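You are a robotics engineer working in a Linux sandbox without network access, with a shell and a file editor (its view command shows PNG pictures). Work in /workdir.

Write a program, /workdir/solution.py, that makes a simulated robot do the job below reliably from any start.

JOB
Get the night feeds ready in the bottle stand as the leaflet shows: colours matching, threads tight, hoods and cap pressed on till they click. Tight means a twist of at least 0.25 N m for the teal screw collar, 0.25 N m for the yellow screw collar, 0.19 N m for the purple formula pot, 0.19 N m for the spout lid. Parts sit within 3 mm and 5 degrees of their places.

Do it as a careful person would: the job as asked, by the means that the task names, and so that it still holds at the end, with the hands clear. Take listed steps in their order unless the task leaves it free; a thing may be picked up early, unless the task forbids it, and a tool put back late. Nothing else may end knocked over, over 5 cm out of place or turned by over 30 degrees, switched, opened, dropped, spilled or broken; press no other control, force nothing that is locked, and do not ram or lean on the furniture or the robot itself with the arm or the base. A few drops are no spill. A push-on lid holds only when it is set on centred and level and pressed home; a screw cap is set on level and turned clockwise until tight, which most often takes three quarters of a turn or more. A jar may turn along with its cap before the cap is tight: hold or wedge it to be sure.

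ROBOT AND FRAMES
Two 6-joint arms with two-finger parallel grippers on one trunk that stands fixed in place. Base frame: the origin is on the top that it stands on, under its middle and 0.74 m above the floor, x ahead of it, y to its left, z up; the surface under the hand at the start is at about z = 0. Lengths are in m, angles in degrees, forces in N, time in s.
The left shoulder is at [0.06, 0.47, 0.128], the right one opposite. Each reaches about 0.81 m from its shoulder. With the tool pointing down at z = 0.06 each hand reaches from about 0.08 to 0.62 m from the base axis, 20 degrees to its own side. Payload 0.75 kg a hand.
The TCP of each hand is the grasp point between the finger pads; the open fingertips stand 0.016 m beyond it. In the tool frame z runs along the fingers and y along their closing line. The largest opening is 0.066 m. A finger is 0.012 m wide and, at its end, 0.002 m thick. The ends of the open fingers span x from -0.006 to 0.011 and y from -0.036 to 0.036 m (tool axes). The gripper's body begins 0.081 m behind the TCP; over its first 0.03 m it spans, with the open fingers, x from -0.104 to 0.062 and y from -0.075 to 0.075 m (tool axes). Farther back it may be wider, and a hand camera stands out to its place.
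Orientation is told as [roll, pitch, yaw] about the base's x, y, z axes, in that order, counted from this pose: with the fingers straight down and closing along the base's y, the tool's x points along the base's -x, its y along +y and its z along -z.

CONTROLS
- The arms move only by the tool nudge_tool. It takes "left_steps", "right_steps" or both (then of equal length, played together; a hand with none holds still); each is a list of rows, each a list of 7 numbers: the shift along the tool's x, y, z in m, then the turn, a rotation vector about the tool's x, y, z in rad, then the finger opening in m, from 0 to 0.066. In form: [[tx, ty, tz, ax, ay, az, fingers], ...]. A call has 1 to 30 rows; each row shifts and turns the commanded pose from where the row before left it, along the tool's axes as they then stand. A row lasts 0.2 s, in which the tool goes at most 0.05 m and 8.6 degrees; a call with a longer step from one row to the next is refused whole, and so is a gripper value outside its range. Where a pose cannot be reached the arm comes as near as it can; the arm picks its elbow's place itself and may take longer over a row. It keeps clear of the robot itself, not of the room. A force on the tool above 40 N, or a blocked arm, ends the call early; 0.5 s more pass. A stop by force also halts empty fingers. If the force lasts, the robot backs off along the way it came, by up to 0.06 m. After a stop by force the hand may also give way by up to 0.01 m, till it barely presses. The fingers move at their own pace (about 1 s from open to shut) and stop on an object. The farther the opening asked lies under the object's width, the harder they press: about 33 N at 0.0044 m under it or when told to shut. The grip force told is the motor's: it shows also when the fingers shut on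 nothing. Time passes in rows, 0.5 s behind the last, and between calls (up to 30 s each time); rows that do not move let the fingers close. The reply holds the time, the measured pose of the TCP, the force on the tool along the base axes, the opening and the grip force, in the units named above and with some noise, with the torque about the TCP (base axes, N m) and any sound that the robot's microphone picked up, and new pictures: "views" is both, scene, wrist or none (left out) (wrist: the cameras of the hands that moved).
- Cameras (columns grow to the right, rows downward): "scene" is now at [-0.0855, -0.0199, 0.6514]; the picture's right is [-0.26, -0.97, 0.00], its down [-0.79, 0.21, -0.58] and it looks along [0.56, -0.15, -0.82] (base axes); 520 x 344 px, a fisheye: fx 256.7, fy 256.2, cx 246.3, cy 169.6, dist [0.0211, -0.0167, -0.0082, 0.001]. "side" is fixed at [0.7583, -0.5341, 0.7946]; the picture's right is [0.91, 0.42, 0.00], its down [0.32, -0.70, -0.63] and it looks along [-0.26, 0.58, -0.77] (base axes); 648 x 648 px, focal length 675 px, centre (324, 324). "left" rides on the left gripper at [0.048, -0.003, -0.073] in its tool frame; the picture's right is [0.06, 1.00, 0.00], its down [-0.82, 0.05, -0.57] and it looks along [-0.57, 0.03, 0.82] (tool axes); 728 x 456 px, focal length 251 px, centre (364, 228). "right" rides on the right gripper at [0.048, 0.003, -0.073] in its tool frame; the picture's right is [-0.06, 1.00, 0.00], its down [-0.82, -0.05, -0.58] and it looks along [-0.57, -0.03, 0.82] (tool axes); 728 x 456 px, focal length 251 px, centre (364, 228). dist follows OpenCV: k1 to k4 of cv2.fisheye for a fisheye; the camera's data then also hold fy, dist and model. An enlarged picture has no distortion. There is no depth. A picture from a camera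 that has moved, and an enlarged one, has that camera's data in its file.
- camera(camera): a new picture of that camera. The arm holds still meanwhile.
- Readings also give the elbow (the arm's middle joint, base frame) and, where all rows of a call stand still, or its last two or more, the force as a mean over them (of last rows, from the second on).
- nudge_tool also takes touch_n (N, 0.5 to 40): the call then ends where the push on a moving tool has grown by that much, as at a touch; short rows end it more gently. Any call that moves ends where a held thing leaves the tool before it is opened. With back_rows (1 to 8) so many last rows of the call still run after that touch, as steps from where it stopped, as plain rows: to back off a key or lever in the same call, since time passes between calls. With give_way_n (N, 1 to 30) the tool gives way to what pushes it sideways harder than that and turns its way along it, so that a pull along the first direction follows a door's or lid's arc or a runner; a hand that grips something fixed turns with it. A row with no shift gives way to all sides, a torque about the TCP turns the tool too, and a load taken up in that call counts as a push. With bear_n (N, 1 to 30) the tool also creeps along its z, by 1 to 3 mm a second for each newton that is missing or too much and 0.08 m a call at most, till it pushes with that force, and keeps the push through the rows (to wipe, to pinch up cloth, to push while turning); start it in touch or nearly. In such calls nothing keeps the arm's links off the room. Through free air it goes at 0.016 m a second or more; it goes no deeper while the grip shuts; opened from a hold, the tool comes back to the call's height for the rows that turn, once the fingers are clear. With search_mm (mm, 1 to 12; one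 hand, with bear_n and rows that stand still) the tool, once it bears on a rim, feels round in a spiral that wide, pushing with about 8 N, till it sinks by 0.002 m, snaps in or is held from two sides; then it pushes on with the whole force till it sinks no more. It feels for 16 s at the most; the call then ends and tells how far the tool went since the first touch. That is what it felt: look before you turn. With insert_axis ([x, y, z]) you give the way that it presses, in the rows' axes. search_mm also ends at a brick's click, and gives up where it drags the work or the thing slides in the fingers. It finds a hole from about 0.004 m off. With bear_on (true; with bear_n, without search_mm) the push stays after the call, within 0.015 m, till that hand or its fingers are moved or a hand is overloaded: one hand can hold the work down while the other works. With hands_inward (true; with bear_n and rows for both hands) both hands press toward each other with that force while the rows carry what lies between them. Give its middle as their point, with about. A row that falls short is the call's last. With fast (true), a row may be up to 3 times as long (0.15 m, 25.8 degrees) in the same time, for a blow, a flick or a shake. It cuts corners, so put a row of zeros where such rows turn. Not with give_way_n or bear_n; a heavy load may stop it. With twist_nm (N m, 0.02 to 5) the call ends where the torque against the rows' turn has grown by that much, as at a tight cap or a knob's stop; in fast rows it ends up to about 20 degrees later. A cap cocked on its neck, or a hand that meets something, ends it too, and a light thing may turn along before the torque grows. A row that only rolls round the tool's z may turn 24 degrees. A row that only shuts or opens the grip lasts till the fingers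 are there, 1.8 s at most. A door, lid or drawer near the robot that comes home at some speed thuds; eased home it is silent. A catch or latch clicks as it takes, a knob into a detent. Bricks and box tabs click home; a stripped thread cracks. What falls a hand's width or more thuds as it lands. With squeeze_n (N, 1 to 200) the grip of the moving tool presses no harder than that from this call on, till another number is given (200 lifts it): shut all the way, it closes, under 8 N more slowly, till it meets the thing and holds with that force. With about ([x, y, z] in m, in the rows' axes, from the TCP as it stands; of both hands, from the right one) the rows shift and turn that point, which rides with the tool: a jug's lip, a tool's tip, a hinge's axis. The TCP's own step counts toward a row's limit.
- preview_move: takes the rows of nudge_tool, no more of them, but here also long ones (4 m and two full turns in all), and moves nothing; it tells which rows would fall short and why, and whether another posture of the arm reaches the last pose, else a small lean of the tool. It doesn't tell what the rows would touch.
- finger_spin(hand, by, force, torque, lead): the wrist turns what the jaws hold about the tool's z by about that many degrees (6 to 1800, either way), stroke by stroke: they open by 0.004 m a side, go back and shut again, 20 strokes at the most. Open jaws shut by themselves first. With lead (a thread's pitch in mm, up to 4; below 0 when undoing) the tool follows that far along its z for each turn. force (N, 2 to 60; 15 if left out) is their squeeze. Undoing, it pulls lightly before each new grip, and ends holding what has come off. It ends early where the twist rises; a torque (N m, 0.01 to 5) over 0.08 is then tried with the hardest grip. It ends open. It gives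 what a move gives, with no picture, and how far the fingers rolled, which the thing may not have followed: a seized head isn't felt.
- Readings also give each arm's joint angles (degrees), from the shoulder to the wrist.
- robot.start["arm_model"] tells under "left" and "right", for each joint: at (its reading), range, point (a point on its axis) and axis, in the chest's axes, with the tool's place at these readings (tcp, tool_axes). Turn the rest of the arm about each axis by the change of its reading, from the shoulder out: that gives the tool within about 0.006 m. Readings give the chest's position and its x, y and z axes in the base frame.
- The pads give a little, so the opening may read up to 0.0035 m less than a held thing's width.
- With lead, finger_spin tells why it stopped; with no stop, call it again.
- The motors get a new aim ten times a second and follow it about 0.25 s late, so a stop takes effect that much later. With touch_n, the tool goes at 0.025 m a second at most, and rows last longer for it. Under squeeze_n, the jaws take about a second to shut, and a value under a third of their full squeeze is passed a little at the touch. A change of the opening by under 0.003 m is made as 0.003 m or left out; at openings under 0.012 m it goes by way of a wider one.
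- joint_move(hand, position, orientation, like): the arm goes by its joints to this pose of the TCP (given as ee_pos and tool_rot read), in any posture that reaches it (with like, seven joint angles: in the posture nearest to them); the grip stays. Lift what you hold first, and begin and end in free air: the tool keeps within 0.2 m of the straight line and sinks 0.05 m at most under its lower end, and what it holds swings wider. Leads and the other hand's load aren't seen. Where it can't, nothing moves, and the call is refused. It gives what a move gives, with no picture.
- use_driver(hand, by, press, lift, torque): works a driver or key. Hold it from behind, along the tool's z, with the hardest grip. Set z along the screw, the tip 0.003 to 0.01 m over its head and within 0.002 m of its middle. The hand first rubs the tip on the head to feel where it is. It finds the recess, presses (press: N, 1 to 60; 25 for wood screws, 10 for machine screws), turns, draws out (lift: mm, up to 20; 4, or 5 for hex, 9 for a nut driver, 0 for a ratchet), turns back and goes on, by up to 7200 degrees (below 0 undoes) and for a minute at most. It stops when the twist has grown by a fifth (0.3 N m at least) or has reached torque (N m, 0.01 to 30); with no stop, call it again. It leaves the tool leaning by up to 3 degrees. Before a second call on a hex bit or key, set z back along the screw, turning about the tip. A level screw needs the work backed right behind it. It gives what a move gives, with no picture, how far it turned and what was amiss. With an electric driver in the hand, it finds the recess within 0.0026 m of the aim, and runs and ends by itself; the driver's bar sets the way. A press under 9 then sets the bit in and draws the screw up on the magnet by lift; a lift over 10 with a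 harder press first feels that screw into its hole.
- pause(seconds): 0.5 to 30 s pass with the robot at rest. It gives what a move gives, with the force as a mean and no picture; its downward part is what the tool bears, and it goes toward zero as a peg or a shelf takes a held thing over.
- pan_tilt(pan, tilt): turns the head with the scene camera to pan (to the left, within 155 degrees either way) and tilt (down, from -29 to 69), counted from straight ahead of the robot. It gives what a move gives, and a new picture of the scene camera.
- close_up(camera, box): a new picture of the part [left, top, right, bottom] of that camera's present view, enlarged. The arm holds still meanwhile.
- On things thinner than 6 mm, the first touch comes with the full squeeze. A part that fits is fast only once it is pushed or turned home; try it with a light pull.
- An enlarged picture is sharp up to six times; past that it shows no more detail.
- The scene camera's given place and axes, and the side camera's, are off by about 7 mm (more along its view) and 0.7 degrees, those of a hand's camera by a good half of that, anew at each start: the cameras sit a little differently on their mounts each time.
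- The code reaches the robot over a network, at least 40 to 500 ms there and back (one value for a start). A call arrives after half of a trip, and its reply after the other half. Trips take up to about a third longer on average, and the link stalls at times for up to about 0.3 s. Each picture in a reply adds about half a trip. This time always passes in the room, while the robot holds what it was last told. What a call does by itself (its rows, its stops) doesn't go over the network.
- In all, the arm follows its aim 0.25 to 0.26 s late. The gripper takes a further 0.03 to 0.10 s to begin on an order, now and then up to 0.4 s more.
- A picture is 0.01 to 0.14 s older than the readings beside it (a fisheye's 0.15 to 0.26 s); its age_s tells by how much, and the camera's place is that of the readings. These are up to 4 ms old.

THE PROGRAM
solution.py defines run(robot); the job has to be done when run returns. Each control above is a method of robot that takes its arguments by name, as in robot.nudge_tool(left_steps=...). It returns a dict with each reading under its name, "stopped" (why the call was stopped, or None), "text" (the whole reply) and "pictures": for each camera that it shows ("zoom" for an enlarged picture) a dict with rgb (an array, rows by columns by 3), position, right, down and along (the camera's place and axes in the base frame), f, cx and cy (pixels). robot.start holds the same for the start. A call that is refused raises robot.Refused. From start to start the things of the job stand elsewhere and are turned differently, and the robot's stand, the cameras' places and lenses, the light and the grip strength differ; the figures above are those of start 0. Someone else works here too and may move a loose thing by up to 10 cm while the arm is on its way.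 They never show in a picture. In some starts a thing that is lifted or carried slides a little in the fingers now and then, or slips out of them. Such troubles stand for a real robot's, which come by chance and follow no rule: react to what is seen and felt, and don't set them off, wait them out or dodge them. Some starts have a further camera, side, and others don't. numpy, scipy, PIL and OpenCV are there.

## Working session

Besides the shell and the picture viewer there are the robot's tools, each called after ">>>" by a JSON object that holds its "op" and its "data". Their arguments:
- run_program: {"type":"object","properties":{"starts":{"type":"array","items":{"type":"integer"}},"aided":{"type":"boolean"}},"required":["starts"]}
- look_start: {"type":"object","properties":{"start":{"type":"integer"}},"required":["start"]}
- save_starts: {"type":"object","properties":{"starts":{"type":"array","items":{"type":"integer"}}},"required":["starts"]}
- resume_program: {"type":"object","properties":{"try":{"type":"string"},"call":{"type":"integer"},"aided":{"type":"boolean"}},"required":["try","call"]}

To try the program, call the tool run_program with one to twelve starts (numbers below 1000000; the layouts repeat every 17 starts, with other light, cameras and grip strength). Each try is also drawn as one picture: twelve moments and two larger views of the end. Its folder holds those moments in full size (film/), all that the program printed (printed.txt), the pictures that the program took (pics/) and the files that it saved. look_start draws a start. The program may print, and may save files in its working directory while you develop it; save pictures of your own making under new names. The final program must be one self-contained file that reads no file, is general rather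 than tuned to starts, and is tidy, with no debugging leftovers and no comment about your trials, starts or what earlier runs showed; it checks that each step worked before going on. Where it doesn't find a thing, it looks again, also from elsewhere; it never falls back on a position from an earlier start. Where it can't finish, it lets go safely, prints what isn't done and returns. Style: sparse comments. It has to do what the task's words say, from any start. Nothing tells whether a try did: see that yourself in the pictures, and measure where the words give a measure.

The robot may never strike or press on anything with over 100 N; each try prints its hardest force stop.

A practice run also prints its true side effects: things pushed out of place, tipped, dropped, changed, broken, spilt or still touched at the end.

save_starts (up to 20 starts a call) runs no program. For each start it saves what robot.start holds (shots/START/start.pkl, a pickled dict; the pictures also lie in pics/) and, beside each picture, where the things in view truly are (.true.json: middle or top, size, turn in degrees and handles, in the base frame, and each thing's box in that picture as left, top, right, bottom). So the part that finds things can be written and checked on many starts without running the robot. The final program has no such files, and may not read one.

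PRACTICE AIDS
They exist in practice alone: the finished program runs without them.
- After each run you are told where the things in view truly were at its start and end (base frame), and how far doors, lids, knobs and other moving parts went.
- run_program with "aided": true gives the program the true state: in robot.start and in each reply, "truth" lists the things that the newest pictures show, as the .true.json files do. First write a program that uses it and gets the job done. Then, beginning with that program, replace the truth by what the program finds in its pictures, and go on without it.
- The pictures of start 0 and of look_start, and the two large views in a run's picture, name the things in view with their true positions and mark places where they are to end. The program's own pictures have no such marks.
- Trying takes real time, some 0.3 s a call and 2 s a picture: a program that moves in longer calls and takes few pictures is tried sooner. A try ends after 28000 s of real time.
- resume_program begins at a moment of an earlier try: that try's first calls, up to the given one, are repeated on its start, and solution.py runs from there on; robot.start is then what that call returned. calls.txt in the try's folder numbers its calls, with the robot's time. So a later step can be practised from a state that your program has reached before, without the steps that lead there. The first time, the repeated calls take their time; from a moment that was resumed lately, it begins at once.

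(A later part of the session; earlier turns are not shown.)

```bash
cd /workdir && cat src/d_world.py src/e_arm.py
```

```text
# ---------------------------------------------------------------- where things are

TRAY_FLOOR, STAND_FLOOR = 0.004, 0.0124
WORK_AREA = np.array([[0.27, -0.56], [0.72, 0.60]])


def uncertainty(pivot, across, along, tilt):
    """Covariance of a pose in its own frame, tilting about the pivot."""
    lever = np.eye(6)
    lever[:3, 3:] = np.cross(np.eye(3), pivot)
    return lever @ np.diag(np.array([across, across, along, tilt, tilt, 0.0]) ** 2) @ lever.T


def lying_tilt(shape):
    """The tilt at which a shape lies on its side, and how high its origin then is."""
    tilts = DEG * np.arange(60, 121)[:, None]
    r, z = shape.points.T
    sink = (r * np.sin(tilts) - z * np.cos(tilts)).max(1)
    low = np.argmin(sink + 0.5 * shape.height * np.cos(tilts[:, 0]))
    return tilts[low, 0], sink[low]


class Thing:
    """T is the pose of its foot in the frame of its holder: an arm, a thing below it, or the base."""

    def __init__(self, world, kind, colour):
        self.kind, self.colour, self.shape = kind, colour, SHAPES[kind]
        self.name = f"{colour} {kind}"
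        self.at = world.allot(np.zeros(6))
        self.T = self.holder = self.seat = None
        self.seen = self.missed = self.fast = False
        world.things.append(self)

    def place(self, x):
        T = self.T @ motion(x[..., self.at])
        return self.holder.place(x) @ T if self.holder else T

    def states(self):
        return np.r_[self.at, self.holder.states()] if self.holder else self.at

    def root(self):
        return self.holder.root() if isinstance(self.holder, Thing) else self

    def gripped(self):
        return self.root().holder is not None

    def pivot(self):
        """Where it tilts: between the fingers, or else about its middle."""
        in_hand = self.holder and self.root() is self
        return UP * apply(inv(self.T), FINGER_OUTLINE[1:2])[0] if in_hand else self.shape.middle

    def rests(self, fallen):
        """Poses that the thing may have on the table, at x = y = 0."""
        if self.kind == "ring":
            return [pose(p=UP * STAND_FLOOR)]
        poses = [pose(p=UP * TRAY_FLOOR)]
        if fallen or self.kind == "vent":
            tilt, height = lying_tilt(self.shape)
            poses += [pose(rot_about(2, a) @ rot_about(1, tilt), UP * (height + TRAY_FLOOR))
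                      for a in np.arange(24) * math.pi / 12]
        if fallen:
            poses.append(pose(rot_about(1, math.pi), UP * (self.shape.height + TRAY_FLOOR)))
        return poses


class World:
    """A Kalman filter over the poses of the things and the errors of the arms and cameras."""

    def __init__(self):
        self.x, self.P, self.things = np.zeros(0), np.zeros((0, 0)), []

    def allot(self, sigmas, mean=0.0):
        at = len(self.x) + np.arange(len(sigmas))
        self.x, self.P = np.pad(self.x, (0, len(at))), np.pad(self.P, (0, len(at)))
        self.x[at], self.P[at, at] = mean, np.square(sigmas)
        return at

    def put(self, thing, T, spread, holder=None):
        thing.T, thing.holder, thing.missed = T, holder, False
        self.P[thing.at], self.P[:, thing.at] = 0, 0
        self.P[np.ix_(thing.at, thing.at)] = spread

    def loosen(self, thing, across, along, tilt):
        self.P[np.ix_(thing.at, thing.at)] += uncertainty(thing.pivot(), across, along, tilt)

    def fade(self, at, sigmas, kept):
        self.x[at] *= kept
        self.P[at] *= kept
        self.P[:, at] *= kept
        self.P[at, at] += (1 - kept ** 2) * np.square(sigmas)

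    def where(self, thing):
        return thing.place(self.x)

    def known(self):
        return [thing for thing in self.things if thing.T is not None]

    def tower(self, thing):
        """The thing and all that sits on it, with their poses in its frame."""
        return [(thing, np.eye(4))] + [(top, part.T @ T) for part in self.known() if part.holder is thing
                                       for top, T in self.tower(part)]

    def column(self, T):
        return [thing for thing in self.known() if norm((self.where(thing) - T)[:2, 3]) < 0.02]

    def relative(self, picture, thing):
        """The thing's pose in the camera frame and its derivative by the state."""
        at = np.union1d(np.r_[picture.camera.at, picture.camera.swell], thing.states())
        x = np.tile(self.x, (len(at) + 1, 1))
        x[1 + np.arange(len(at)), at] += 1e-6
        A = inv(picture.view(x)) @ thing.place(x)
        middle = A[:, :3, :3] @ thing.shape.middle + A[:, :3, 3]
        pixels = picture.f * thing.shape.radius / norm(middle[0])
        A = moved(A, -middle * x[:, picture.camera.swell] / pixels)
        G = np.zeros((6, len(self.x)))
        G[:, at] = offset(inv(A[0]) @ A[1:]).T / 1e-6
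        return A[0], G

    def bodies(self, picture, but=None):
        view = inv(picture.view(self.x))
        bodies = [(thing, view @ self.where(thing)) for thing in self.known() if thing is not but]
        return [(thing, A) for thing, A in bodies if in_view(picture, thing.shape, A)]

    @staticmethod
    def fit_error(picture, thing, A):
        """What a fit to edges gets wrong however many edges it has. A gripped teat is squashed."""
        shape, squashed = thing.shape, thing.kind == "teat" and thing.gripped() and thing.root() is thing
        sight = shape.middle - inv(A)[:3, 3]
        across = (0.8 if squashed else 0.2) * MM + 0.25 * norm(sight) / picture.f
        spread = uncertainty(shape.middle, across, across, 0.4 * DEG + across / shape.bound)
        spread[:3, :3] += np.outer(sight, sight) * (0.003 + 0.7 * across / shape.radius) ** 2
        return spread

    def correct(self, picture, sightings, x0, P0):
        for _ in range(3):
            info, pull = np.zeros_like(P0), np.zeros_like(x0)
            for thing, sighting in sightings:
                A, G = self.relative(picture, thing)
                soften = np.linalg.inv(np.eye(6) + sighting.H @ self.fit_error(picture, thing, A))
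                error = G @ (self.x - x0) - offset(inv(sighting.A) @ A)
                info += G.T @ soften @ sighting.H @ G
                pull += G.T @ soften @ (sighting.g + sighting.H @ error)
            P = np.linalg.solve(np.eye(len(x0)) + P0 @ info, P0)
            self.x, self.P = x0 + P @ pull, (P + P.T) / 2

    def observe(self, picture):
        """Fits the things in view, the plainest first, and corrects the state by them."""
        def plainness(body):
            thing, A = body
            faint = thing.colour in ("grey", "cream", "white") or thing.gripped()
            return faint, norm(A[:3, 3]) / thing.shape.radius / picture.inside(picture.project(A[:3, 3])).clip(0.3)

        for thing in self.things:
            thing.seen = False
        x0, P0, sightings = self.x.copy(), self.P.copy(), []
        for thing, A in sorted(self.bodies(picture), key=plainness):
            if thing.shape.radius * picture.f / norm(A[:3, 3]) < 9:
                continue
            A, G = self.relative(picture, thing)
            spread = G @ self.P @ G.T + self.fit_error(picture, thing, A)
            others = self.bodies(picture, but=thing)
            for slack, needed in ((0.7, 0.45), (4.0, 0.58)):
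                rocks = thing.kind not in ("ring", "peg")
                loose = uncertainty(thing.pivot(), slack * MM, rocks * slack * MM / 2, rocks * 1.5 * slack * DEG)
                sighting = Sighting(picture, thing, A, spread + loose, others)
                if sighting.edges < 15 or sighting.support > needed:
                    break
            thing.sighting = sighting
            if sighting.edges < 15 or sighting.support <= needed:
                thing.missed |= sighting.edges > 40 and sighting.support < 0.3
                continue
            shift = offset(inv(A) @ sighting.A)
            if shift @ np.linalg.solve(np.eye(6) + sighting.H @ spread, sighting.H @ shift) > 25:
                root = thing.root()
                if any(other.root() is root for other, _ in sightings):
                    continue
                P0[np.ix_(root.at, root.at)] += 2 * loose
            thing.seen, thing.missed = True, False
            sightings.append((thing, sighting))
            self.correct(picture, sightings, x0, P0)
        for thing in self.known():
            thing.T = thing.T @ motion(self.x[thing.at])
            self.x[thing.at] = 0

    def on_table(self, picture, thing, rest, pixel, level=0.5):
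        """The resting pose, slid so that the axis at this share of the height shows at the pixel."""
        C = picture.view(self.x)
        ray = C[:3, :3] @ picture.rays(pixel)
        point = rest[:3, 2] * level * thing.shape.height + rest[:3, 3]
        return moved(rest, C[:3, 3] + ray * (point[2] - C[2, 3]) / min(ray[2], -1e-3) - point)

    def blobs(self, picture, thing, like, least, most):
        """Pixels of the patches of a mask that lie in the work area and have a fitting area."""
        _, _, sizes, centres = cv2.connectedComponentsWithStats((like > 0.5).astype(np.uint8))
        eye = picture.view(self.x)[:3, 3]
        for size, centre in zip(sizes[1:, cv2.CC_STAT_AREA], centres[1:]):
            spot = self.on_table(picture, thing, pose(), centre)[:3, 3]
            area = size * (norm(spot - eye) / picture.f / MM) ** 2
            if least < area < most and np.all((spot[:2] > WORK_AREA[0]) & (spot[:2] < WORK_AREA[1])):
                yield centre

    def floor_under(self, picture, T, radius):
        """The height of the top around a thing, or None where tray and table both show."""
        a = np.arange(32) * math.pi / 16
        around = np.c_[T[:2, 3] + (radius + 8 * MM) * np.c_[np.cos(a), np.sin(a)], 0 * a]
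        uv = picture.project(apply(inv(picture.view(self.x)), around))
        grey, wood = [picture.sample(picture.likeness(c), uv).sum() for c in ("grey", "wood")]
        return TRAY_FLOOR if grey > 2.5 * wood + 4 else 0.0 if wood > 4 * grey + 4 else None

    def unexplained(self, picture, like, others):
        uv = np.argwhere(like > 0.1)[:, ::-1]
        _, who, _ = nearest_hits(picture.rays(uv.astype(float)), others)
        taken = picture.covered.copy()
        taken[uv[who >= 0, 1], uv[who >= 0, 0]] = 1
        return like * (1 - cv2.dilate(taken, np.ones((3, 3))))

    def candidates(self, picture, thing, fallen):
        """Score, pose and covariance for each place where a picture may show the thing."""
        C, others, shape = picture.view(self.x), self.bodies(picture, but=thing), thing.shape
        like = self.unexplained(picture, picture.likeness(thing.colour), others)
        for centre in self.blobs(picture, thing, like, 80, 12000):
            tried = []
            for rest in thing.rests(fallen):
                A = inv(C) @ self.on_table(picture, thing, rest, centre)
                if in_view(picture, shape, A):
                    score, shift = match_colour(picture, thing, A, like, others, 0.7 * shape.bound)
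                    tried.append((score, rest, centre + shift))
            for score, rest, pixel in sorted(tried, key=lambda t: -t[0])[:3]:
                if score < 0.3:
                    break
                T = self.on_table(picture, thing, rest, pixel)
                if tilt_of(T) > 20 * DEG:
                    spread = uncertainty(shape.middle, 3 * MM, 3 * MM, 7 * DEG)
                else:
                    floor = STAND_FLOOR if thing.kind == "ring" else self.floor_under(picture, T, shape.radius)
                    T = self.on_table(picture, thing, pose(p=UP * (2 * MM if floor is None else floor)), pixel)
                    loose = floor is None or thing.kind == "vent"
                    spread = uncertainty(shape.middle, 5 * MM, (2 if loose else 0.3) * MM, (2 if loose else 0.3) * DEG)
                sighting = Sighting(picture, thing, inv(C) @ T, spread, others)
                whole = picture.inside(picture.project(apply(sighting.A, shape.skin))).mean()
                yield math.sqrt(score * sighting.support) * whole, C @ sighting.A, spread

    def search(self, pictures, wanted, fallen=False):
        """Places those of the wanted things that the pictures show, the surest first."""
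        wanted, found = list(wanted), {}
        while wanted:
            for thing in wanted:
                if thing.name not in found:
                    found[thing.name] = max([c for p in pictures for c in self.candidates(p, thing, fallen)],
                                            key=lambda c: c[0], default=(0, pose(), None))
            thing = max(wanted, key=lambda t: found[t.name][0])
            score, T, spread = found[thing.name]
            if score < 0.5:
                break
            thing.score = score
            self.put(thing, T, spread + uncertainty(thing.shape.middle, 0.01, 0, 0))
            wanted.remove(thing)
            found = {name: best for name, best in found.items()
                     if name.split()[0] != thing.colour and norm(best[1][:3, 3] - T[:3, 3]) > 0.12}

    def search_pegs(self, pictures):
        """Pegs show by their dark bores, or by a vent that stands in them."""
        for peg in [thing for thing in self.things if thing.kind == "peg" and thing.T is None]:
            spread, rest = uncertainty(peg.shape.middle, 2 * MM, 0.3 * MM, 0.3 * DEG), pose(p=UP * TRAY_FLOOR)
            found = [(1.0, moved(rest, self.where(vent)[:3, 3] * [1, 1, 0])) for vent in self.known()
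                     if vent.kind == "vent" and vent.seat is None and tilt_of(self.where(vent)) < 15 * DEG]
            for picture in pictures:
                C, others, value = picture.view(self.x), self.bodies(picture), picture.hsv[..., 2]
                size = int(13 * MM * picture.f / norm(C[:3, 3] - [0.58, -0.2, 0.04])) | 1
                dip = cv2.morphologyEx(value, cv2.MORPH_BLACKHAT, np.ones((size, size)))
                bores = self.unexplained(picture, 1.0 * (dip > 40) * (value < 55), others)
                for centre in self.blobs(picture, peg, bores, 12, 110):
                    A = inv(C) @ self.on_table(picture, peg, rest, centre, 1.0)
                    sighting = Sighting(picture, peg, A, spread, others)
                    found.append((sighting.support, C @ sighting.A))
            taken = [self.where(other)[:3, 3] for other in self.known() if other.kind == "peg"]
            found = [(s, T) for s, T in found if s > 0.55 and all(norm(T[:3, 3] - p) > 0.03 for p in taken)]
            if found:
                peg.score, T = max(found, key=lambda c: c[0])
                self.put(peg, T, spread + uncertainty(peg.shape.middle, 0.01, 0, 0))


# ---------------------------------------------------------------- the robot

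OPEN = 0.066
STIFFNESS = np.array([43, 265, 227, 10.4, 37.1, 10.4])
FRICTION = DEG * np.array([0.28, 0, 0.4, 0.12, 0.08, 0.25])
NOTICED = DEG * np.array([0.03, 0.04, 0.06, 0.1, 0.08, 0.15])
WANDER = np.r_[[0.7 * MM] * 3, [0.15 * DEG] * 3]


class Head:
    def __init__(self, robot, world):
        self.robot, self.balance = robot, 1.0
        self.at = world.allot([6 * MM] * 3 + [0.7 * DEG] * 3)
        self.swell = world.allot([0.2], -0.3)
        self.whole = None

    def view(self, x, told):
        error = x[..., self.at]
        return pose(rot(error[..., 3:]) @ told[:3, :3], told[:3, 3] + error[..., :3])

    def zoom(self, point, half_angle):
        if self.whole is None:
            self.whole = Picture(self.robot.pan_tilt(pan=0, tilt=45)["pictures"]["scene"], self)
        whole = self.whole
        ray = unit(apply(inv(whole.told), np.array([point]))[0])
        half = whole.f * half_angle
        centre = whole.centre + whole.f * math.acos(ray[2]) * unit(ray[:2])
        centre = np.clip(centre, half, whole.size - half)
        box = [int(v) for v in np.r_[centre - half, centre + half]]
        return self.robot.close_up(camera="scene", box=box)["pictures"]["zoom"]

    def survey(self):
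        shots = [self.zoom([0.5, y, 0.03], 13 * DEG) for y in (0.04, 0.35, -0.27)]
        if np.isscalar(self.balance):
            self.balance = white_balance([Picture(shot, self) for shot in shots])
        return [Picture(shot, self) for shot in shots]


class Arm:
    """q holds the joint angles as the motors read them; the world's state makes them true."""

    def __init__(self, robot, world, hand):
        self.robot, self.world, self.hand = robot, world, hand
        self.sign = 1 if hand == "left" else -1
        self.shoulder = np.array([0.06, 0.47 * self.sign, 0.128])
        self.at = world.allot(np.r_[DEG * np.array([2, 2, 2, 4, 2, 2]), 0.5, 0.5, 1.0,
                                    [4 * MM] * 3, 0.4 * DEG, 0.4 * DEG, 0,
                                    [0.5 * MM] * 3, [0.3 * DEG] * 3, WANDER])
        world.x[self.at[7]] = 1.0
        self.swell = world.allot([0.2], -0.3)
        self.balance, self.held, self.grasp = 1.0, None, None
        self.q = ik(self.reading(robot.start))
        told = Picture(robot.start["pictures"][hand], self).told
        self.nominal = self.mount = inv(moved(self.reading(robot.start), self.shoulder)) @ told
        self.aim = fk(self.q - droop(self.q))
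        self.opening, self.gap = OPEN, robot.start[hand + "_finger_gap"]
        self.side, self.trim = np.zeros(6, int), np.zeros((3, 6))

    def reading(self, reply):
        R = Rotation.from_euler("xyz", reply[self.hand + "_tool_rot"], degrees=True).as_matrix()
        return pose(R @ R_DOWN, reply[self.hand + "_ee_pos"] - self.shoulder)

    def bend(self, x, q):
        c = x[..., self.at]
        return c[..., :6] + droop(q) * (c[..., 6:9] @ np.eye(6)[[1, 2, 4]])

    def ends(self, x):
        c = x[..., self.at]
        return moved(motion(c[..., 9:15]), self.shoulder), motion(c[..., 15:21] + c[..., 21:27])

    def place(self, x, q=None):
        q = self.q if q is None else q
        base, tip = self.ends(x)
        return base @ fk(q + self.bend(x, q)) @ tip

    def states(self):
        return self.at

    def view(self, x, told):
        return self.place(x) @ self.mount

    def tool(self, q=None):
        return self.place(self.world.x, q)

    def solve(self, T):
        base, tip = self.ends(self.world.x)
        real = ik(inv(base) @ T @ inv(tip))
        q = real - self.bend(self.world.x, real)
        q = real - self.bend(self.world.x, q)
        return np.where(real[..., 2:3] > ELBOW_BEND + 6 * DEG, q, real)

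    def arrive(self, q):
        self.world.fade(self.at[21:], WANDER, math.exp(-np.abs(q - self.q).sum() / (60 * DEG)))
        self.q = q

    def read(self, reply):
        self.arrive(ik(self.reading(reply)))
        self.gap, self.reply = reply[self.hand + "_finger_gap"], reply
        return reply

    def shoot(self, data=None):
        picture = Picture(data or self.robot.camera(camera=self.hand)["pictures"][self.hand], self)
        picture.cover_fingers(self.mount, self.gap)
        self.arrive(ik(moved(picture.told @ inv(self.nominal), -self.shoulder)))
        return picture

    def look(self):
        picture = self.shoot()
        self.world.observe(picture)
        return picture

    def calibrate(self):
        """Finds the camera's mount and colour cast; True if the fingers showed well enough."""
        data = self.robot.camera(camera=self.hand)["pictures"][self.hand]
        self.balance = self.balance * white_balance([self.shoot(data)])
        self.mount, support = find_mount(self.shoot(data), self.nominal, self.gap)
        self.world.observe(self.shoot(data))
        return support > 0.55

    def rows(self, joints):
        """Rows that take the commanded pose to that of these joint angles."""
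        start, change = self.aim, offset(inv(self.aim) @ fk(joints))
        count = math.ceil(max(norm(change[:3]) / 0.045, norm(change[3:]) / (8 * DEG), 1))
        rows = []
        for i in range(1, count + 1):
            aim = start @ motion(change * i / count)
            rows.append(offset(inv(self.aim) @ aim).tolist() + [self.opening])
            self.aim = aim
        return rows

    def send(self, rows, **options):
        for i in range(0, len(rows), 30):
            reply = self.read(self.robot.nudge_tool(**{self.hand + "_steps": rows[i:i + 30]}, **options))
            if reply["stopped"]:
                self.aim = fk(self.q)
                break
        return reply

    def aim_for(self, q, wrench=None):
        """The command that makes the soft, sticky joints rest at q and push with the wrench."""
        sag = droop(q)
        stick = FRICTION + [0, 0.6 * sag[1], 0, 0, 0, 0]
        aim = q - sag + self.side * stick + self.trim[self.side, np.arange(6)]
        return aim if wrench is None else aim + jacobian(q).T @ wrench / STIFFNESS

    def follow(self, path, speed, rest=2, wrench=None, **options):
        """Moves through joint angles, easing in and out."""
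        path = np.vstack([self.q, path])
        miles = mileage(path)
        count = math.ceil(miles[-1] / (0.2 * speed) + 0.5)
        shares = np.arange(1, count + 1) / count
        marks = miles[-1] * (shares - 0.12 * np.sin(2 * math.pi * shares))
        rows, anchor = [], self.q
        for q in np.stack([np.interp(marks, miles, angles) for angles in path.T], 1):
            asked = np.abs(q - anchor) > NOTICED
            self.side = np.where(asked, np.sign(q - anchor), self.side).astype(int)
            anchor = np.where(asked, q, anchor)
            rows += self.rows(self.aim_for(q, wrench))
        return self.send(rows + [[0, 0, 0, 0, 0, 0, self.opening]] * rest, **options)

    def line(self, T):
        start = self.tool()
        count = math.ceil(norm(offset(inv(start) @ T) * [1, 1, 1, 0.2, 0.2, 0.2]) / 0.01 + 0.01)
        return self.solve(blend(start, T, np.arange(1, count + 1) / count))

    def glide(self, T, speed=0.04, **options):
        """Goes straight through free air, and learns from where the joints come to rest."""
        path, start = self.line(T), self.q
        reply = self.follow(path, speed, **options)
        miss = np.clip(path[-1] - self.q, -0.4 * DEG, 0.4 * DEG)
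        slid = self.side * (self.q - start) > 0.4 * DEG
        self.trim[self.side, np.arange(6)] += [0.5, 0.5, 0.5, 0.3, 0.2, 0.3] * miss * slid
        self.trim *= 0.95
        return reply

    def arc(self, T, point, start, end, sink=0.0):
        """Joint angles for the pose T as it swings about the upright through the point."""
        shares = np.linspace(0, 1, 2 + int(abs(end - start) / (3 * DEG)))[1:]
        turns = pose(rot_about(2, start + shares * (end - start)), point - UP * sink * shares[:, None])
        return self.solve(turns @ moved(T, -point))

    def miss(self, T, point, slack):
        """Shift and turn that take the tool to T, at a point of the base frame, in units of slack."""
        change = T @ inv(self.tool())
        return np.r_[apply(change, point[None])[0] - point, offset(change)[3:]] / slack

    def trim_to(self, T, point, slack):
        """A small correction, which leaves the sticky big joints alone where the wrist can do it."""
        J, miss = jacobian(self.q), self.miss(T, point, slack)
        J[:3] += np.cross(J[3:].T, point - self.tool()[:3, 3]).T
        J, options = J / slack[:, None], []
        for free in itertools.product((0, 1), (0, 1), (0, 1), (1,), (1,), (1,)):
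            A = J * free
            step = np.linalg.solve(A.T @ A + np.eye(6) / (4 * DEG) ** 2, A.T @ miss)
            effort = np.where(step * self.side > 0, 0.5, 1.5) @ (np.array(free) * [0.5, 1, 1, 0, 0, 0])
            options.append((((miss - A @ step) ** 2).sum() + effort, step))
        step = min(options, key=lambda option: option[0])[1]
        self.side[step == 0] = 0
        return self.follow([self.q + step], 0.03)

    def jump(self, q):
        """A joint move; it also makes the commanded pose known again."""
        T = self.aim = fk(q - droop(q))
        rpy = Rotation.from_matrix(T[:3, :3] @ R_DOWN).as_euler("xyz", degrees=True)
        self.side = np.zeros(6, int)
        return self.read(self.robot.joint_move(
            hand=self.hand, position=(T[:3, 3] + self.shoulder).tolist(), orientation=rpy.tolist(),
            like=np.insert(q * MIRROR[self.hand] / DEG, 2, 0).tolist()))

    def grip(self, opening, **options):
        self.opening = opening
        return self.send([[0, 0, 0, 0, 0, 0, opening]], **options)

    def posture(self, x, y, z, azimuth, tilt):
        """Joint angles for a pose given for the left arm and mirrored for the right."""
        T = pose(lean(self.sign * azimuth * DEG, tilt * DEG), (x, self.sign * y, z))
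        return ik(moved(T, -self.shoulder))
```

```bash
cd /workdir && cat src/f_plan.py src/g_hands.py
```

```text
# ---------------------------------------------------------------- planning

FINGERTIP = MM * np.array([2.5, 0, 16])
BACK_OFF = 0.06
SPIN_STEP = 7.5 * DEG
SPINS = np.arange(48) * SPIN_STEP

# For each kind: how low the fingertips reach on it (mm), its width there (mm), and the least and
# greatest angle between the fingers and its axis.
HOLDS = {
    "bottle": [(89, 40, 0, 80), (58, 54, 20, 80), (36, 54, 50, 130)],
    "vent": [(72.5, 23, 0, 80), (40, 7.6, 50, 130)],
    "teat": [(4.5, 30.8, 0, 75), (2, 30.8, 80, 120)],
    "collar": [(3, 55.4, 0, 70), (1, 55.4, 80, 180)],
    "hood": [(18, 56, 0, 70), (14, 56, 80, 180)],
    "base pot": [(22, 54, 0, 70)],
    "top pot": [(34, 54, 0, 70), (18, 54, 50, 70)],
    "lid": [(9.5, 54, 0, 70), (31.5, 20.8, 0, 50), (8, 54, 80, 180)],
    "cap": [(5, 28, 0, 70), (3, 28, 80, 180)],
}


class Grasp:
    """T is the tool's pose in the frame of the thing."""

    def __init__(self, low, width, angle, flipped):
        self.width, self.angle = width, angle
        self.opening = min(width + 20 * MM, OPEN)
        R, s = lean(0, angle) @ rot_about(2, math.pi * flipped), math.sin(angle)
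        self.T = pose(R, np.array([8 * MM * s, 0, low + 4.7 * MM * s]) - R @ FINGERTIP)
        self.merit = -abs(angle / DEG - 35) / 15 - 2 * flipped - (width > 0.05)


def hand_spheres(gap):
    """Centres and radii in the tool frame."""
    d = np.array([1.5, 5, 10, 17, 26, 38, 52, 68, 85])
    r = np.minimum(1 + 0.21 * d, 11.5)
    half = np.minimum(5 + 0.35 * d, 29) - r
    rows = [np.c_[2.5 + k * half, side * (gap / MM / 2 + 0.11 * np.minimum(d, 60) + r), 16 - d, r]
            for side in (-1, 1) for k in (-1, 0, 1)]
    rows += [[x, y, -92, 16] for x in (-8, 8) for y in range(-62, 63, 31)]
    rows += [[x, y, z, 17] for x, z in ((-91, -100), (-72, -112)) for y in (-9, 9)]
    rows += [[53, 0, -82, 13], [32, 0, -92, 12], [-45, 0, -120, 22],
             [-7, 0, -122, 33], [0, 0, -160, 34], [0, 0, -200, 38]]
    return MM * np.vstack(rows)


class Planner:
    def __init__(self, world, arms):
        self.world, self.arms = world, arms

    def grasps(self, thing):
        """Holds on the thing or on what is screwed to it, where nothing wider is in the way."""
        tower, found = self.world.tower(thing), []
        for part, T in tower:
            if part is thing or part.fast and part.kind in ("collar", "top pot", "lid"):
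                for low, width, least, most in HOLDS[part.kind]:
                    low, width = low * MM + T[2, 3], width * MM
                    if all(2 * other.shape.radius_at(low + up * MM - U[2, 3]) < width + MM
                           for other, U in tower if other is not part for up in range(0, 26, 2)):
                        angles = [a for a in range(least, most + 1, 5) if a <= 80 or a % 10 == 0]
                        found += [Grasp(low, width, a * DEG, flipped) for a in angles for flipped in (0, 1)]
        return found

    def spheres(self, arm, q, gap, laden=False):
        hand = hand_spheres(gap)
        for part, T in self.world.tower(arm.held) if laden else []:
            skin = apply(arm.held.T @ T, part.shape.skin)
            hand = np.vstack([hand, np.c_[skin, np.zeros(len(skin))]])
        elbow, wrist, _, _ = chain(q)
        links = arm.shoulder + np.stack([0.6 * elbow, elbow] + [elbow + s * (wrist - elbow) for s in
                                                               (0.2, 0.4, 0.55, 0.7, 0.85)], 1)
        radii = np.r_[hand[:, 3], MM * np.array([45, 60, 50, 40, 36, 36, 36])]
        return np.concatenate([apply(arm.tool(q), hand[:, :3]), links], 1), radii

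    def clearance(self, arm, q, gap, but=(), close=(), laden=False, alone=False):
        """For each row of q the distance from everything, up to 4 cm. Things named close may be
        grazed. Room is left for the leaflet on its easel and for clutter beyond the trays."""
        centres, radii = self.spheres(arm, q, gap, laden)
        x, y, z = np.moveaxis(centres, -1, 0)
        things = [(thing, self.world.where(thing)) for thing in self.world.known()]
        middle = np.mean([T[1, 3] for thing, T in things if thing.kind == "ring"] or [0.0])
        leaflet = np.max([0.89 * (x - 0.293 - 0.11 * np.abs(y) + 0.51 * z), z - 0.27,
                          np.abs(y - 0.025) - 0.285], 0)
        clutter = np.maximum(z - 0.065, 0.47 - np.abs(y - middle))
        floor = z - np.where(radii < 4 * MM, TRAY_FLOOR - 4 * MM, 6 * MM)
        room = np.minimum(np.min([leaflet, clutter, floor], 0) - radii, 0.04)
        for thing, T in things:
            if thing not in but and thing.root().holder is not arm:
                points = apply(inv(T), centres)
                near = norm(points - thing.shape.middle) < thing.shape.bound + radii + 0.04
                distance = thing.shape.distance(points[near]) - radii[np.nonzero(near)[1]]
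                room[near] = np.minimum(room[near], distance + 8 * MM * (thing in close))
        room = room.min(1)
        for other in [] if alone else self.arms:
            if other is not arm:
                room = np.minimum(room, self.apart((centres, radii), other, other.q, other.gap) - 5 * MM)
        return room

    def apart(self, spheres, arm, q, gap):
        """For each pose of the spheres their distance from an arm."""
        (centres, radii), (theirs, sizes) = spheres, self.spheres(arm, q[None], gap)
        distance = np.full(centres.shape[:2], 0.1)
        near = norm(centres - theirs[0].mean(0)) < 0.45
        distance[near] = (cdist(centres[near], theirs[0]) - sizes).min(1) - radii[np.nonzero(near)[1]]
        return distance.min(1)

    def table(self, arm, thing, T, grasps, rise):
        """How good each grasp is at each spin, for the thing at T and raised; -inf where unfit."""
        tower, close = [part for part, _ in self.world.tower(thing)], self.world.column(T)
        merit = np.full((len(grasps), len(SPINS)), -np.inf)
        for row, grasp in zip(merit, grasps):
            tools = spun(T, SPINS) @ grasp.T
            q = arm.solve(np.stack([tools, along(tools, -BACK_OFF / 2), along(tools, -BACK_OFF)]
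                                   + [moved(tools, UP * rise * share) for share in (0.5, 1) if rise]))
            slack = leeway(q).min(0)
            fit = np.nonzero((slack > 0) & (np.abs(q - q[0]).max((0, 2)) < 60 * DEG))[0]
            if len(fit):
                room = self.clearance(arm, q[:, fit].reshape(-1, 6), grasp.opening, tower, close, alone=True)
                room = room.reshape(len(q), -1).min(0) / MM
                ease = (np.minimum(slack[fit] / DEG, 16) / 3 - np.abs(q[0, fit, 3:]).sum(1) / (90 * DEG)
                        - 8 * np.abs(tools[fit, 2, 1]))
                row[fit] = np.where(room > 1, 4 * np.log(np.clip(room, 1, 14)) + ease, -np.inf)
        return merit

    def pairing(self, jar, jar_pose, cap, cap_pose):
        """The best way for one hand to hold the jar while the other swings the cap round: a merit,
        arm, grasp and spin for either hand, and the angle of the swing."""
        holds = [Grasp(low * MM, width * MM, angle * DEG, 0) for low, width, _, _ in HOLDS[jar.kind]
                 if width == 54 and low < jar.shape.height / MM - 18 for angle in (50, 60, 70, 80)]
        low, width, _, _ = HOLDS[cap.kind][0]
        turns = [Grasp(low * MM, width * MM, angle * DEG, 0) for angle in range(20, 51, 5)]
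        best = (-np.inf, None, None, 0)
        for holder, turner in (self.arms, self.arms[::-1]):
            holding, turning = self.table(holder, jar, jar_pose, holds, 0), self.table(turner, cap, cap_pose, turns, 0)
            hands = [self.spheres(turner, turner.solve(spun(cap_pose, SPINS[row > 0]) @ grasp.T), OPEN)
                     for grasp, row in zip(turns, turning)]
            for i, j in zip(*np.unravel_index(np.argsort(-holding, None)[:24], holding.shape)):
                if holding[i, j] < 5:
                    break
                q = holder.solve(spun(jar_pose, SPINS[j]) @ holds[i].T)
                for grasp, row, hand in zip(turns, turning.copy(), hands):
                    row[row > 0] = np.minimum(row[row > 0], self.apart(hand, holder, q, OPEN) / MM - 6)
                    worst = row
                    for steps in range(1, 17):
                        worst = np.minimum(worst, np.roll(row, steps))
                        merit = min(worst.max(), 12) + 0.5 * holding[i, j] + 6 * math.log(steps) + grasp.merit
                        if worst.max() > 4 and steps > 3 and merit > best[0]:
                            best = (merit, (holder, holds[i], SPINS[j]), (turner, grasp, SPINS[worst.argmax()]),
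                                    steps * SPIN_STEP)
        return best

    def stretch(self, a, b, level):
        """Joint angles from a to b; with level, the tool takes the shortest turn."""
        shares = np.linspace(0, 1, 2 + int(mileage(np.array([a, b]))[-1] / 0.015))
        if not level:
            return a + shares[:, None] * (b - a)
        A, B = [pose(rot_about(2, -q[0])) @ fk(q) for q in (a, b)]
        return ik(pose(rot_about(2, a[0] + shares * (b[0] - a[0]))) @ blend(A, B, shares))

    def route(self, arm, goal, gap):
        """A clear path to these joint angles, or None. Pots and loose towers stay upright on it."""
        thing, ends = arm.held, np.array([arm.q, goal])
        laden = thing is not None
        upright = laden and ("pot" in thing.kind or len(self.world.tower(thing)) > 1)
        most_tilt = tilt_of(arm.tool(ends) @ thing.T).max() + 10 * DEG if upright else None
        end_room = self.clearance(arm, ends, gap, laden=laden)
        end_slack = min(leeway(ends).min(), 0) - 6 * DEG

        def clear(a, b):
            for level in (True, False):
                path = self.stretch(a, b, level)
                tools = arm.tool(path)
                far = norm(tools[:, None, :3, 3] - arm.tool(ends)[:, :3, 3])
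                needed = np.minimum((np.minimum(end_room, 0.02) - 2 * MM + 0.15 * far).min(1), 0.022)
                spills = upright and tilt_of(tools @ thing.T).max() > most_tilt
                if (not spills and leeway(path).min() > end_slack and np.abs(np.diff(path, axis=0)).max() < 14 * DEG
                        and np.all(self.clearance(arm, path, gap, laden=laden) > needed)):
                    return path
            return None

        def detours(q):
            T, inward = fk(q), -np.array([math.cos(q[0]), math.sin(q[0]), 0])
            shifts = [UP * up + inward * back for up in (0.03, 0.06, 0.1, 0.15, 0.2) for back in (0, 0.05, 0.11)]
            shifts += [-back * T[:3, 2] + UP * up for back in (0.04, 0.09) for up in (0, 0.05)]
            turned = [pose(rot_about(2, turn) @ T[:3, :3], T[:3, 3]) for turn in (0, -0.6, 0.6)]
            return [q] + [v for v in ik(np.array([moved(V, s) for V in turned for s in shifts])) if leeway(v) > 0]

        firsts, lasts, parts = detours(arm.q), detours(goal), {}
        pairs = [(mileage(np.array([arm.q, a, b, goal]))[-1], i, j)
                 for i, a in enumerate(firsts) for j, b in enumerate(lasts)]
        tried = 0
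        for _, i, j in sorted(pairs):
            for key, a, b in ((("first", i), arm.q, firsts[i]), (("last", j), lasts[j], goal)):
                if key not in parts:
                    parts[key] = clear(a, b)
            if parts["first", i] is not None and parts["last", j] is not None:
                middle, tried = clear(firsts[i], lasts[j]), tried + 1
                if middle is not None:
                    return np.vstack([parts["first", i], middle, parts["last", j]])
                if tried > 600:
                    break
        return None


# ---------------------------------------------------------------- handling

SQUEEZE = {"teat": 3, "vent": 15}
HARDEST = 200

# Height of a part's foot over that of its seat (mm): where it may first touch, where it comes to
# rest, and where it is when screwed or pressed home.
SEATS = {
    "bottle": (19.6, 0, 0), "vent": (38, 31.5, 31.5), "teat": (81, 71, 71), "collar": (105, 94, 88),
    "hood": (19, 14, 11.4), "base pot": (19.6, 0, 0), "top pot": (42, 39, 34), "lid": (50, 47, 42),
    "cap": (38, 33, 30),
}
PITCH = 3 * MM


class Setback(Exception):
    """A step did not work out; it may when it is tried afresh."""


class Hands:
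    def __init__(self, robot, world):
        self.world, self.head = world, Head(robot, world)
        self.arms = [Arm(robot, world, hand) for hand in ("left", "right")]
        self.planner = Planner(world, self.arms)
        self.overview = []

    def other(self, arm):
        return self.arms[arm is self.arms[0]]

    @staticmethod
    def home(arm):
        return arm.posture(0.36, 0.55, 0.28, 15, 10)

    def travel(self, arm, q):
        path = self.planner.route(arm, q, arm.gap if arm.held else max(arm.gap, arm.opening))
        if path is None:
            raise Setback(f"the {arm.hand} arm has no clear way")
        reply = arm.follow(path, 0.11 if arm.held else 0.16)
        if reply["stopped"]:
            raise Setback(f"the {arm.hand} arm was stopped: {reply['stopped']}")

    def park(self, arm):
        if np.abs(arm.q - self.home(arm)).max() > 5 * DEG:
            self.travel(arm, self.home(arm))

    def survey(self):
        self.overview = self.head.survey()
        world = self.world
        for picture in self.overview:
            world.observe(picture)
        world.search(self.overview, [t for t in world.things if t.T is None and t.kind != "peg"])
        world.search_pegs(self.overview)
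        for picture in self.overview:
            world.observe(picture)

    @staticmethod
    def settle(arm, T, point, across, up, tries=4):
        """Brings the tool to T, so that the point is right within these distances."""
        slack = np.array([across, across, up, 1.5 * DEG, 1.5 * DEG, 4 * DEG])
        carried = apply(inv(arm.tool()), point[None])
        for _ in range(tries):
            point = apply(arm.tool(), carried)[0]
            if norm(arm.miss(T, point, slack)) < 1.2:
                break
            arm.trim_to(T, point, 0.6 * slack)

    def rise_for(self, thing, T):
        """How far a thing at T must go up to be clear of what it sits in or on."""
        tower = [part for part, _ in self.world.tower(thing)]
        tops = [self.world.where(t)[2, 3] + t.shape.height for t in self.world.column(T) if t not in tower]
        return max(max(tops, default=0) - T[2, 3] + 0.012, 0.03)

    def approach(self, arm, thing, grasp, spin):
        """Puts the open fingers round the thing."""
        def target():
            return spun(self.world.where(thing), spin) @ grasp.T

        arm.opening, arm.grasp = grasp.opening, grasp
        self.travel(arm, arm.solve(along(target(), -BACK_OFF)))
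        arm.look()
        if not any(part.seen for part in self.world.things if part.root() is thing.root()):
            raise Setback(f"the {thing.name} is not where it was")
        arm.glide(along(target(), -0.5 * BACK_OFF), 0.06)
        arm.look()
        self.settle(arm, along(target(), -0.5 * BACK_OFF), arm.tool()[:3, 3], 2.5 * MM, 4 * MM, 2)
        arm.glide(target())
        arm.look()
        self.settle(arm, target(), arm.tool()[:3, 3], 1.5 * MM, 1.3 * MM)

    def close_on(self, arm, thing, force):
        width = arm.grasp.width
        arm.grip(0.0 if force == HARDEST else max(width - 9 * MM, 0), squeeze_n=force)
        if not -6 * MM < arm.gap - width < 3 * MM:
            raise Setback(f"the fingers did not close on the {thing.name}")

    def take(self, arm, thing, force):
        self.close_on(arm, thing, force)
        T = inv(arm.tool()) @ self.world.where(thing)
        between = T[:3, 3] + T[:3, 2] * ((FINGERTIP - T[:3, 3]) @ T[:3, 2])
        self.world.put(thing, moved(T, between * [0, -1, 0]), 0, arm)
        self.world.loosen(thing, 0.5 * MM, 0.5 * MM, 1.5 * DEG)
        arm.held = thing

    def pick(self, arm, thing, grasp, spin):
        rise = self.rise_for(thing, self.world.where(thing))
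        self.approach(arm, thing, grasp, spin)
        self.take(arm, thing, SQUEEZE.get(thing.kind, 25))
        thing.seat = None
        arm.glide(moved(arm.tool(), UP * rise), 0.05)
        self.check_hold(arm)

    def check_hold(self, arm):
        self.world.loosen(arm.held, 0.3 * MM, 0.3 * MM, 0.7 * DEG)
        arm.look()
        if arm.gap < max(arm.grasp.width - 7 * MM, 0.5 * arm.grasp.width):
            raise Setback(f"the {arm.held.name} slipped out")

    def bring(self, arm, goal):
        """The tool's pose that has the held thing at the goal, turned as little as can be."""
        return spun_like(goal, self.world.where(arm.held)) @ inv(arm.held.T)

    def let_go(self, arm):
        thing = arm.held
        T = self.world.where(thing)
        arm.grip(arm.grasp.opening)
        self.world.put(thing, T, uncertainty(thing.shape.middle, 1.5 * MM, 1.5 * MM, 2 * DEG))
        arm.held = None

    def withdraw(self, arm, thing):
        """Backs off with the open fingers clear of the thing, which a touch would drag along."""
        arm.look()
        T = inv(arm.tool()) @ self.world.where(thing)
        between = T[:3, 3] + T[:3, 2] * ((FINGERTIP - T[:3, 3]) @ T[:3, 2])
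        centred = arm.tool() @ pose(p=np.clip(between * [0, 1, 0], -6 * MM, 6 * MM))
        self.settle(arm, centred, arm.tool()[:3, 3], (arm.gap - arm.grasp.width) / 5, 5 * MM, 2)
        arm.glide(along(centred, -BACK_OFF), 0.06)
        arm.look()

    def lower(self, arm, spin, goal, entry):
        """Carries the held thing over goal() and lowers it; entry is where it first may touch."""
        thing = arm.held
        rise = self.rise_for(thing, goal())
        tool = moved(spun(goal(), spin), UP * rise) @ arm.grasp.T
        self.travel(arm, arm.solve(spun_like(moved(goal(), UP * rise), tool @ thing.T) @ inv(thing.T)))
        self.check_hold(arm)
        for height, across in ((rise, 2.5 * MM), (entry + 6 * MM, 0.8 * MM)):
            if height < rise:
                arm.glide(self.bring(arm, moved(goal(), UP * height)))
                self.check_hold(arm)
            self.settle(arm, self.bring(arm, moved(goal(), UP * height)), self.world.where(thing)[:3, 3], across, 3 * MM)
        arm.glide(self.bring(arm, moved(goal(), -UP * 2 * MM)), 0.025)
        self.check_hold(arm)

    def free_spots(self, thing):
        """Places on the bare table that both arms reach, the roomiest first."""
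        spots = np.mgrid[0.36:0.441:0.02, -0.1:0.201:0.02, 0:1].reshape(3, -1).T
        disc = np.mgrid[-0.05:0.051:0.005, -0.05:0.051:0.005, 0:1].reshape(3, -1).T
        disc = disc[norm(disc) < (thing.shape.bound if thing.kind == "vent" else thing.shape.radius) + 8 * MM]
        picture = self.overview[0]
        uv = picture.project(apply(inv(picture.view(self.world.x)), spots[:, None] + disc))
        bare = picture.sample(picture.likeness("wood"), uv).mean(1)
        others = np.array([self.world.where(t)[:3, 3] for t in self.world.known() if t.root() is not thing])
        room = np.minimum(cdist(spots[:, :2], others[:, :2]).min(1), 0.13)
        merit = 2 * bare + 10 * room - 5 * norm(spots - [0.39, 0.01, 0])
        return spots[np.argsort(-merit)]

    def plan(self, thing, goal):
        """The first leg on the way to the goal: merit, arm, grasp, spins, and a stop or None."""
        grasps, T = self.planner.grasps(thing), self.world.where(thing)

        def tables(T):
            return [self.planner.table(arm, thing, T, grasps, self.rise_for(thing, T)) for arm in self.arms]

        def legs(firsts, lasts):
            for arm, first, last in zip(self.arms, firsts, lasts):
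                merit = np.minimum(first.max(1), last.max(1)) + 0.3 * (first.max(1) + last.max(1))
                merit += [grasp.merit for grasp in grasps]
                i = merit.argmax()
                yield merit[i], arm, grasps[i], SPINS[first[i].argmax()], SPINS[last[i].argmax()]

        picks, places = tables(T), tables(goal)
        plans = [leg + (None,) for leg in legs(picks, places)]
        if max(plan[0] for plan in plans) < 11:
            spot = self.free_spots(thing)[0]
            for rest in thing.rests(False)[thing.kind == "vent"::2]:
                rest = moved(rest, spot - UP * TRAY_FLOOR - [1, 1, 0] * (rest[:3, :3] @ thing.shape.middle))
                stops = tables(rest)
                onward = max(leg[0] for leg in legs(stops, places))
                plans += [(0.8 * min(leg[0], onward) + 0.1 * (leg[0] + onward) - 4,) + leg[1:] + (rest,)
                          for leg in legs(picks, stops)]
        return max(plans, key=lambda plan: plan[0])

    def carry(self, thing, goal, entry=0.0):
        """Takes the thing to goal(), by way of the table if need be."""
        for _ in range(4):
            merit, arm, grasp, first, last, stop = self.plan(thing, goal())
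            if merit == -np.inf:
                raise Setback(f"the {thing.name} cannot be gripped where it lies")
            self.park(self.other(arm))
            self.pick(arm, thing, grasp, first)
            self.lower(arm, last, *((goal, entry) if stop is None else (lambda: stop, 0.0)))
            self.let_go(arm)
            self.withdraw(arm, thing)
            if stop is None:
                return
        raise Setback(f"the {thing.name} cannot be brought to its place")

    def seat(self, thing, seat):
        """Sets the thing on its seat and checks that it sits there."""
        touch, rest, _ = MM * np.array(SEATS[thing.kind])
        self.carry(thing, lambda: along(self.world.where(seat), rest), touch - rest)
        T = inv(self.world.where(seat)) @ self.world.where(thing)
        self.sitting = T
        if norm(T[:2, 3]) > 3.5 * MM or abs(T[2, 3] - rest) > 4 * MM or tilt_of(T) > 6 * DEG:
            raise Setback(f"the {thing.name} does not sit on the {seat.name}")
        thing.seat = seat
        if seat.kind != "ring":
            spread = uncertainty(np.zeros(3), 0.4 * MM, 0.5 * MM, 0.3 * DEG)
            self.world.put(thing, pose(p=T[:3, 3]), spread, seat)

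    def bench(self, jar, cap):
        """A place on the table where one hand can hold the jar while the other turns the cap."""
        def merit(spot):
            return self.planner.pairing(jar, pose(p=spot), cap, pose(p=spot + UP * MM * SEATS[cap.kind][1]))[0]

        return pose(p=max(self.free_spots(jar)[:6], key=merit))

    def screw(self, cap, jar, twist):
        """One hand holds the jar; the other turns the cap, stroke by stroke, till the twist is met."""
        world = self.world
        merit, holding, turning, swing = self.planner.pairing(jar, world.where(jar), cap, world.where(cap))
        if holding is None:
            raise Setback(f"there is no room to turn the {cap.name}")
        (holder, *hold), (arm, grasp, spin) = holding, turning
        self.park(arm)
        self.approach(holder, jar, *hold)
        self.take(holder, jar, HARDEST)
        holder.look()
        self.approach(arm, cap, grasp, spin)
        total, stops = 0.0, 0
        while stops < 2 and total < 1200 * DEG:
            self.close_on(arm, cap, HARDEST)
            start, axis = arm.tool(), world.where(cap)[:3, 3]
            reply = arm.follow(arm.arc(start, axis, 0, -swing, PITCH * swing / math.tau), 0.08,
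                               wrench=np.r_[-4 * UP, 0, 0, 0], twist_nm=twist)
            holder.read(reply)
            turned = -offset(arm.tool() @ inv(start))[5]
            total, stops = total + turned, stops + 1 if reply["stopped"] else 0
            arm.follow([arm.q], 0.03)
            arm.grip(OPEN)
            cap.T = pose(p=UP * max(cap.T[2, 3] - PITCH * turned / math.tau, MM * SEATS[cap.kind][2]))
            world.loosen(cap, 0, 0.3 * MM, 0)
            holder.read(arm.follow(arm.arc(spun(world.where(cap), spin) @ grasp.T, axis, -turned, 0), 0.12))
            arm.look()
            self.settle(arm, spun(world.where(cap), spin) @ grasp.T, arm.tool()[:3, 3], 1.8 * MM, 1.6 * MM, 3)
        self.withdraw(arm, cap)
        self.let_go(holder)
        self.withdraw(holder, jar)
        cap.fast = stops == 2
```

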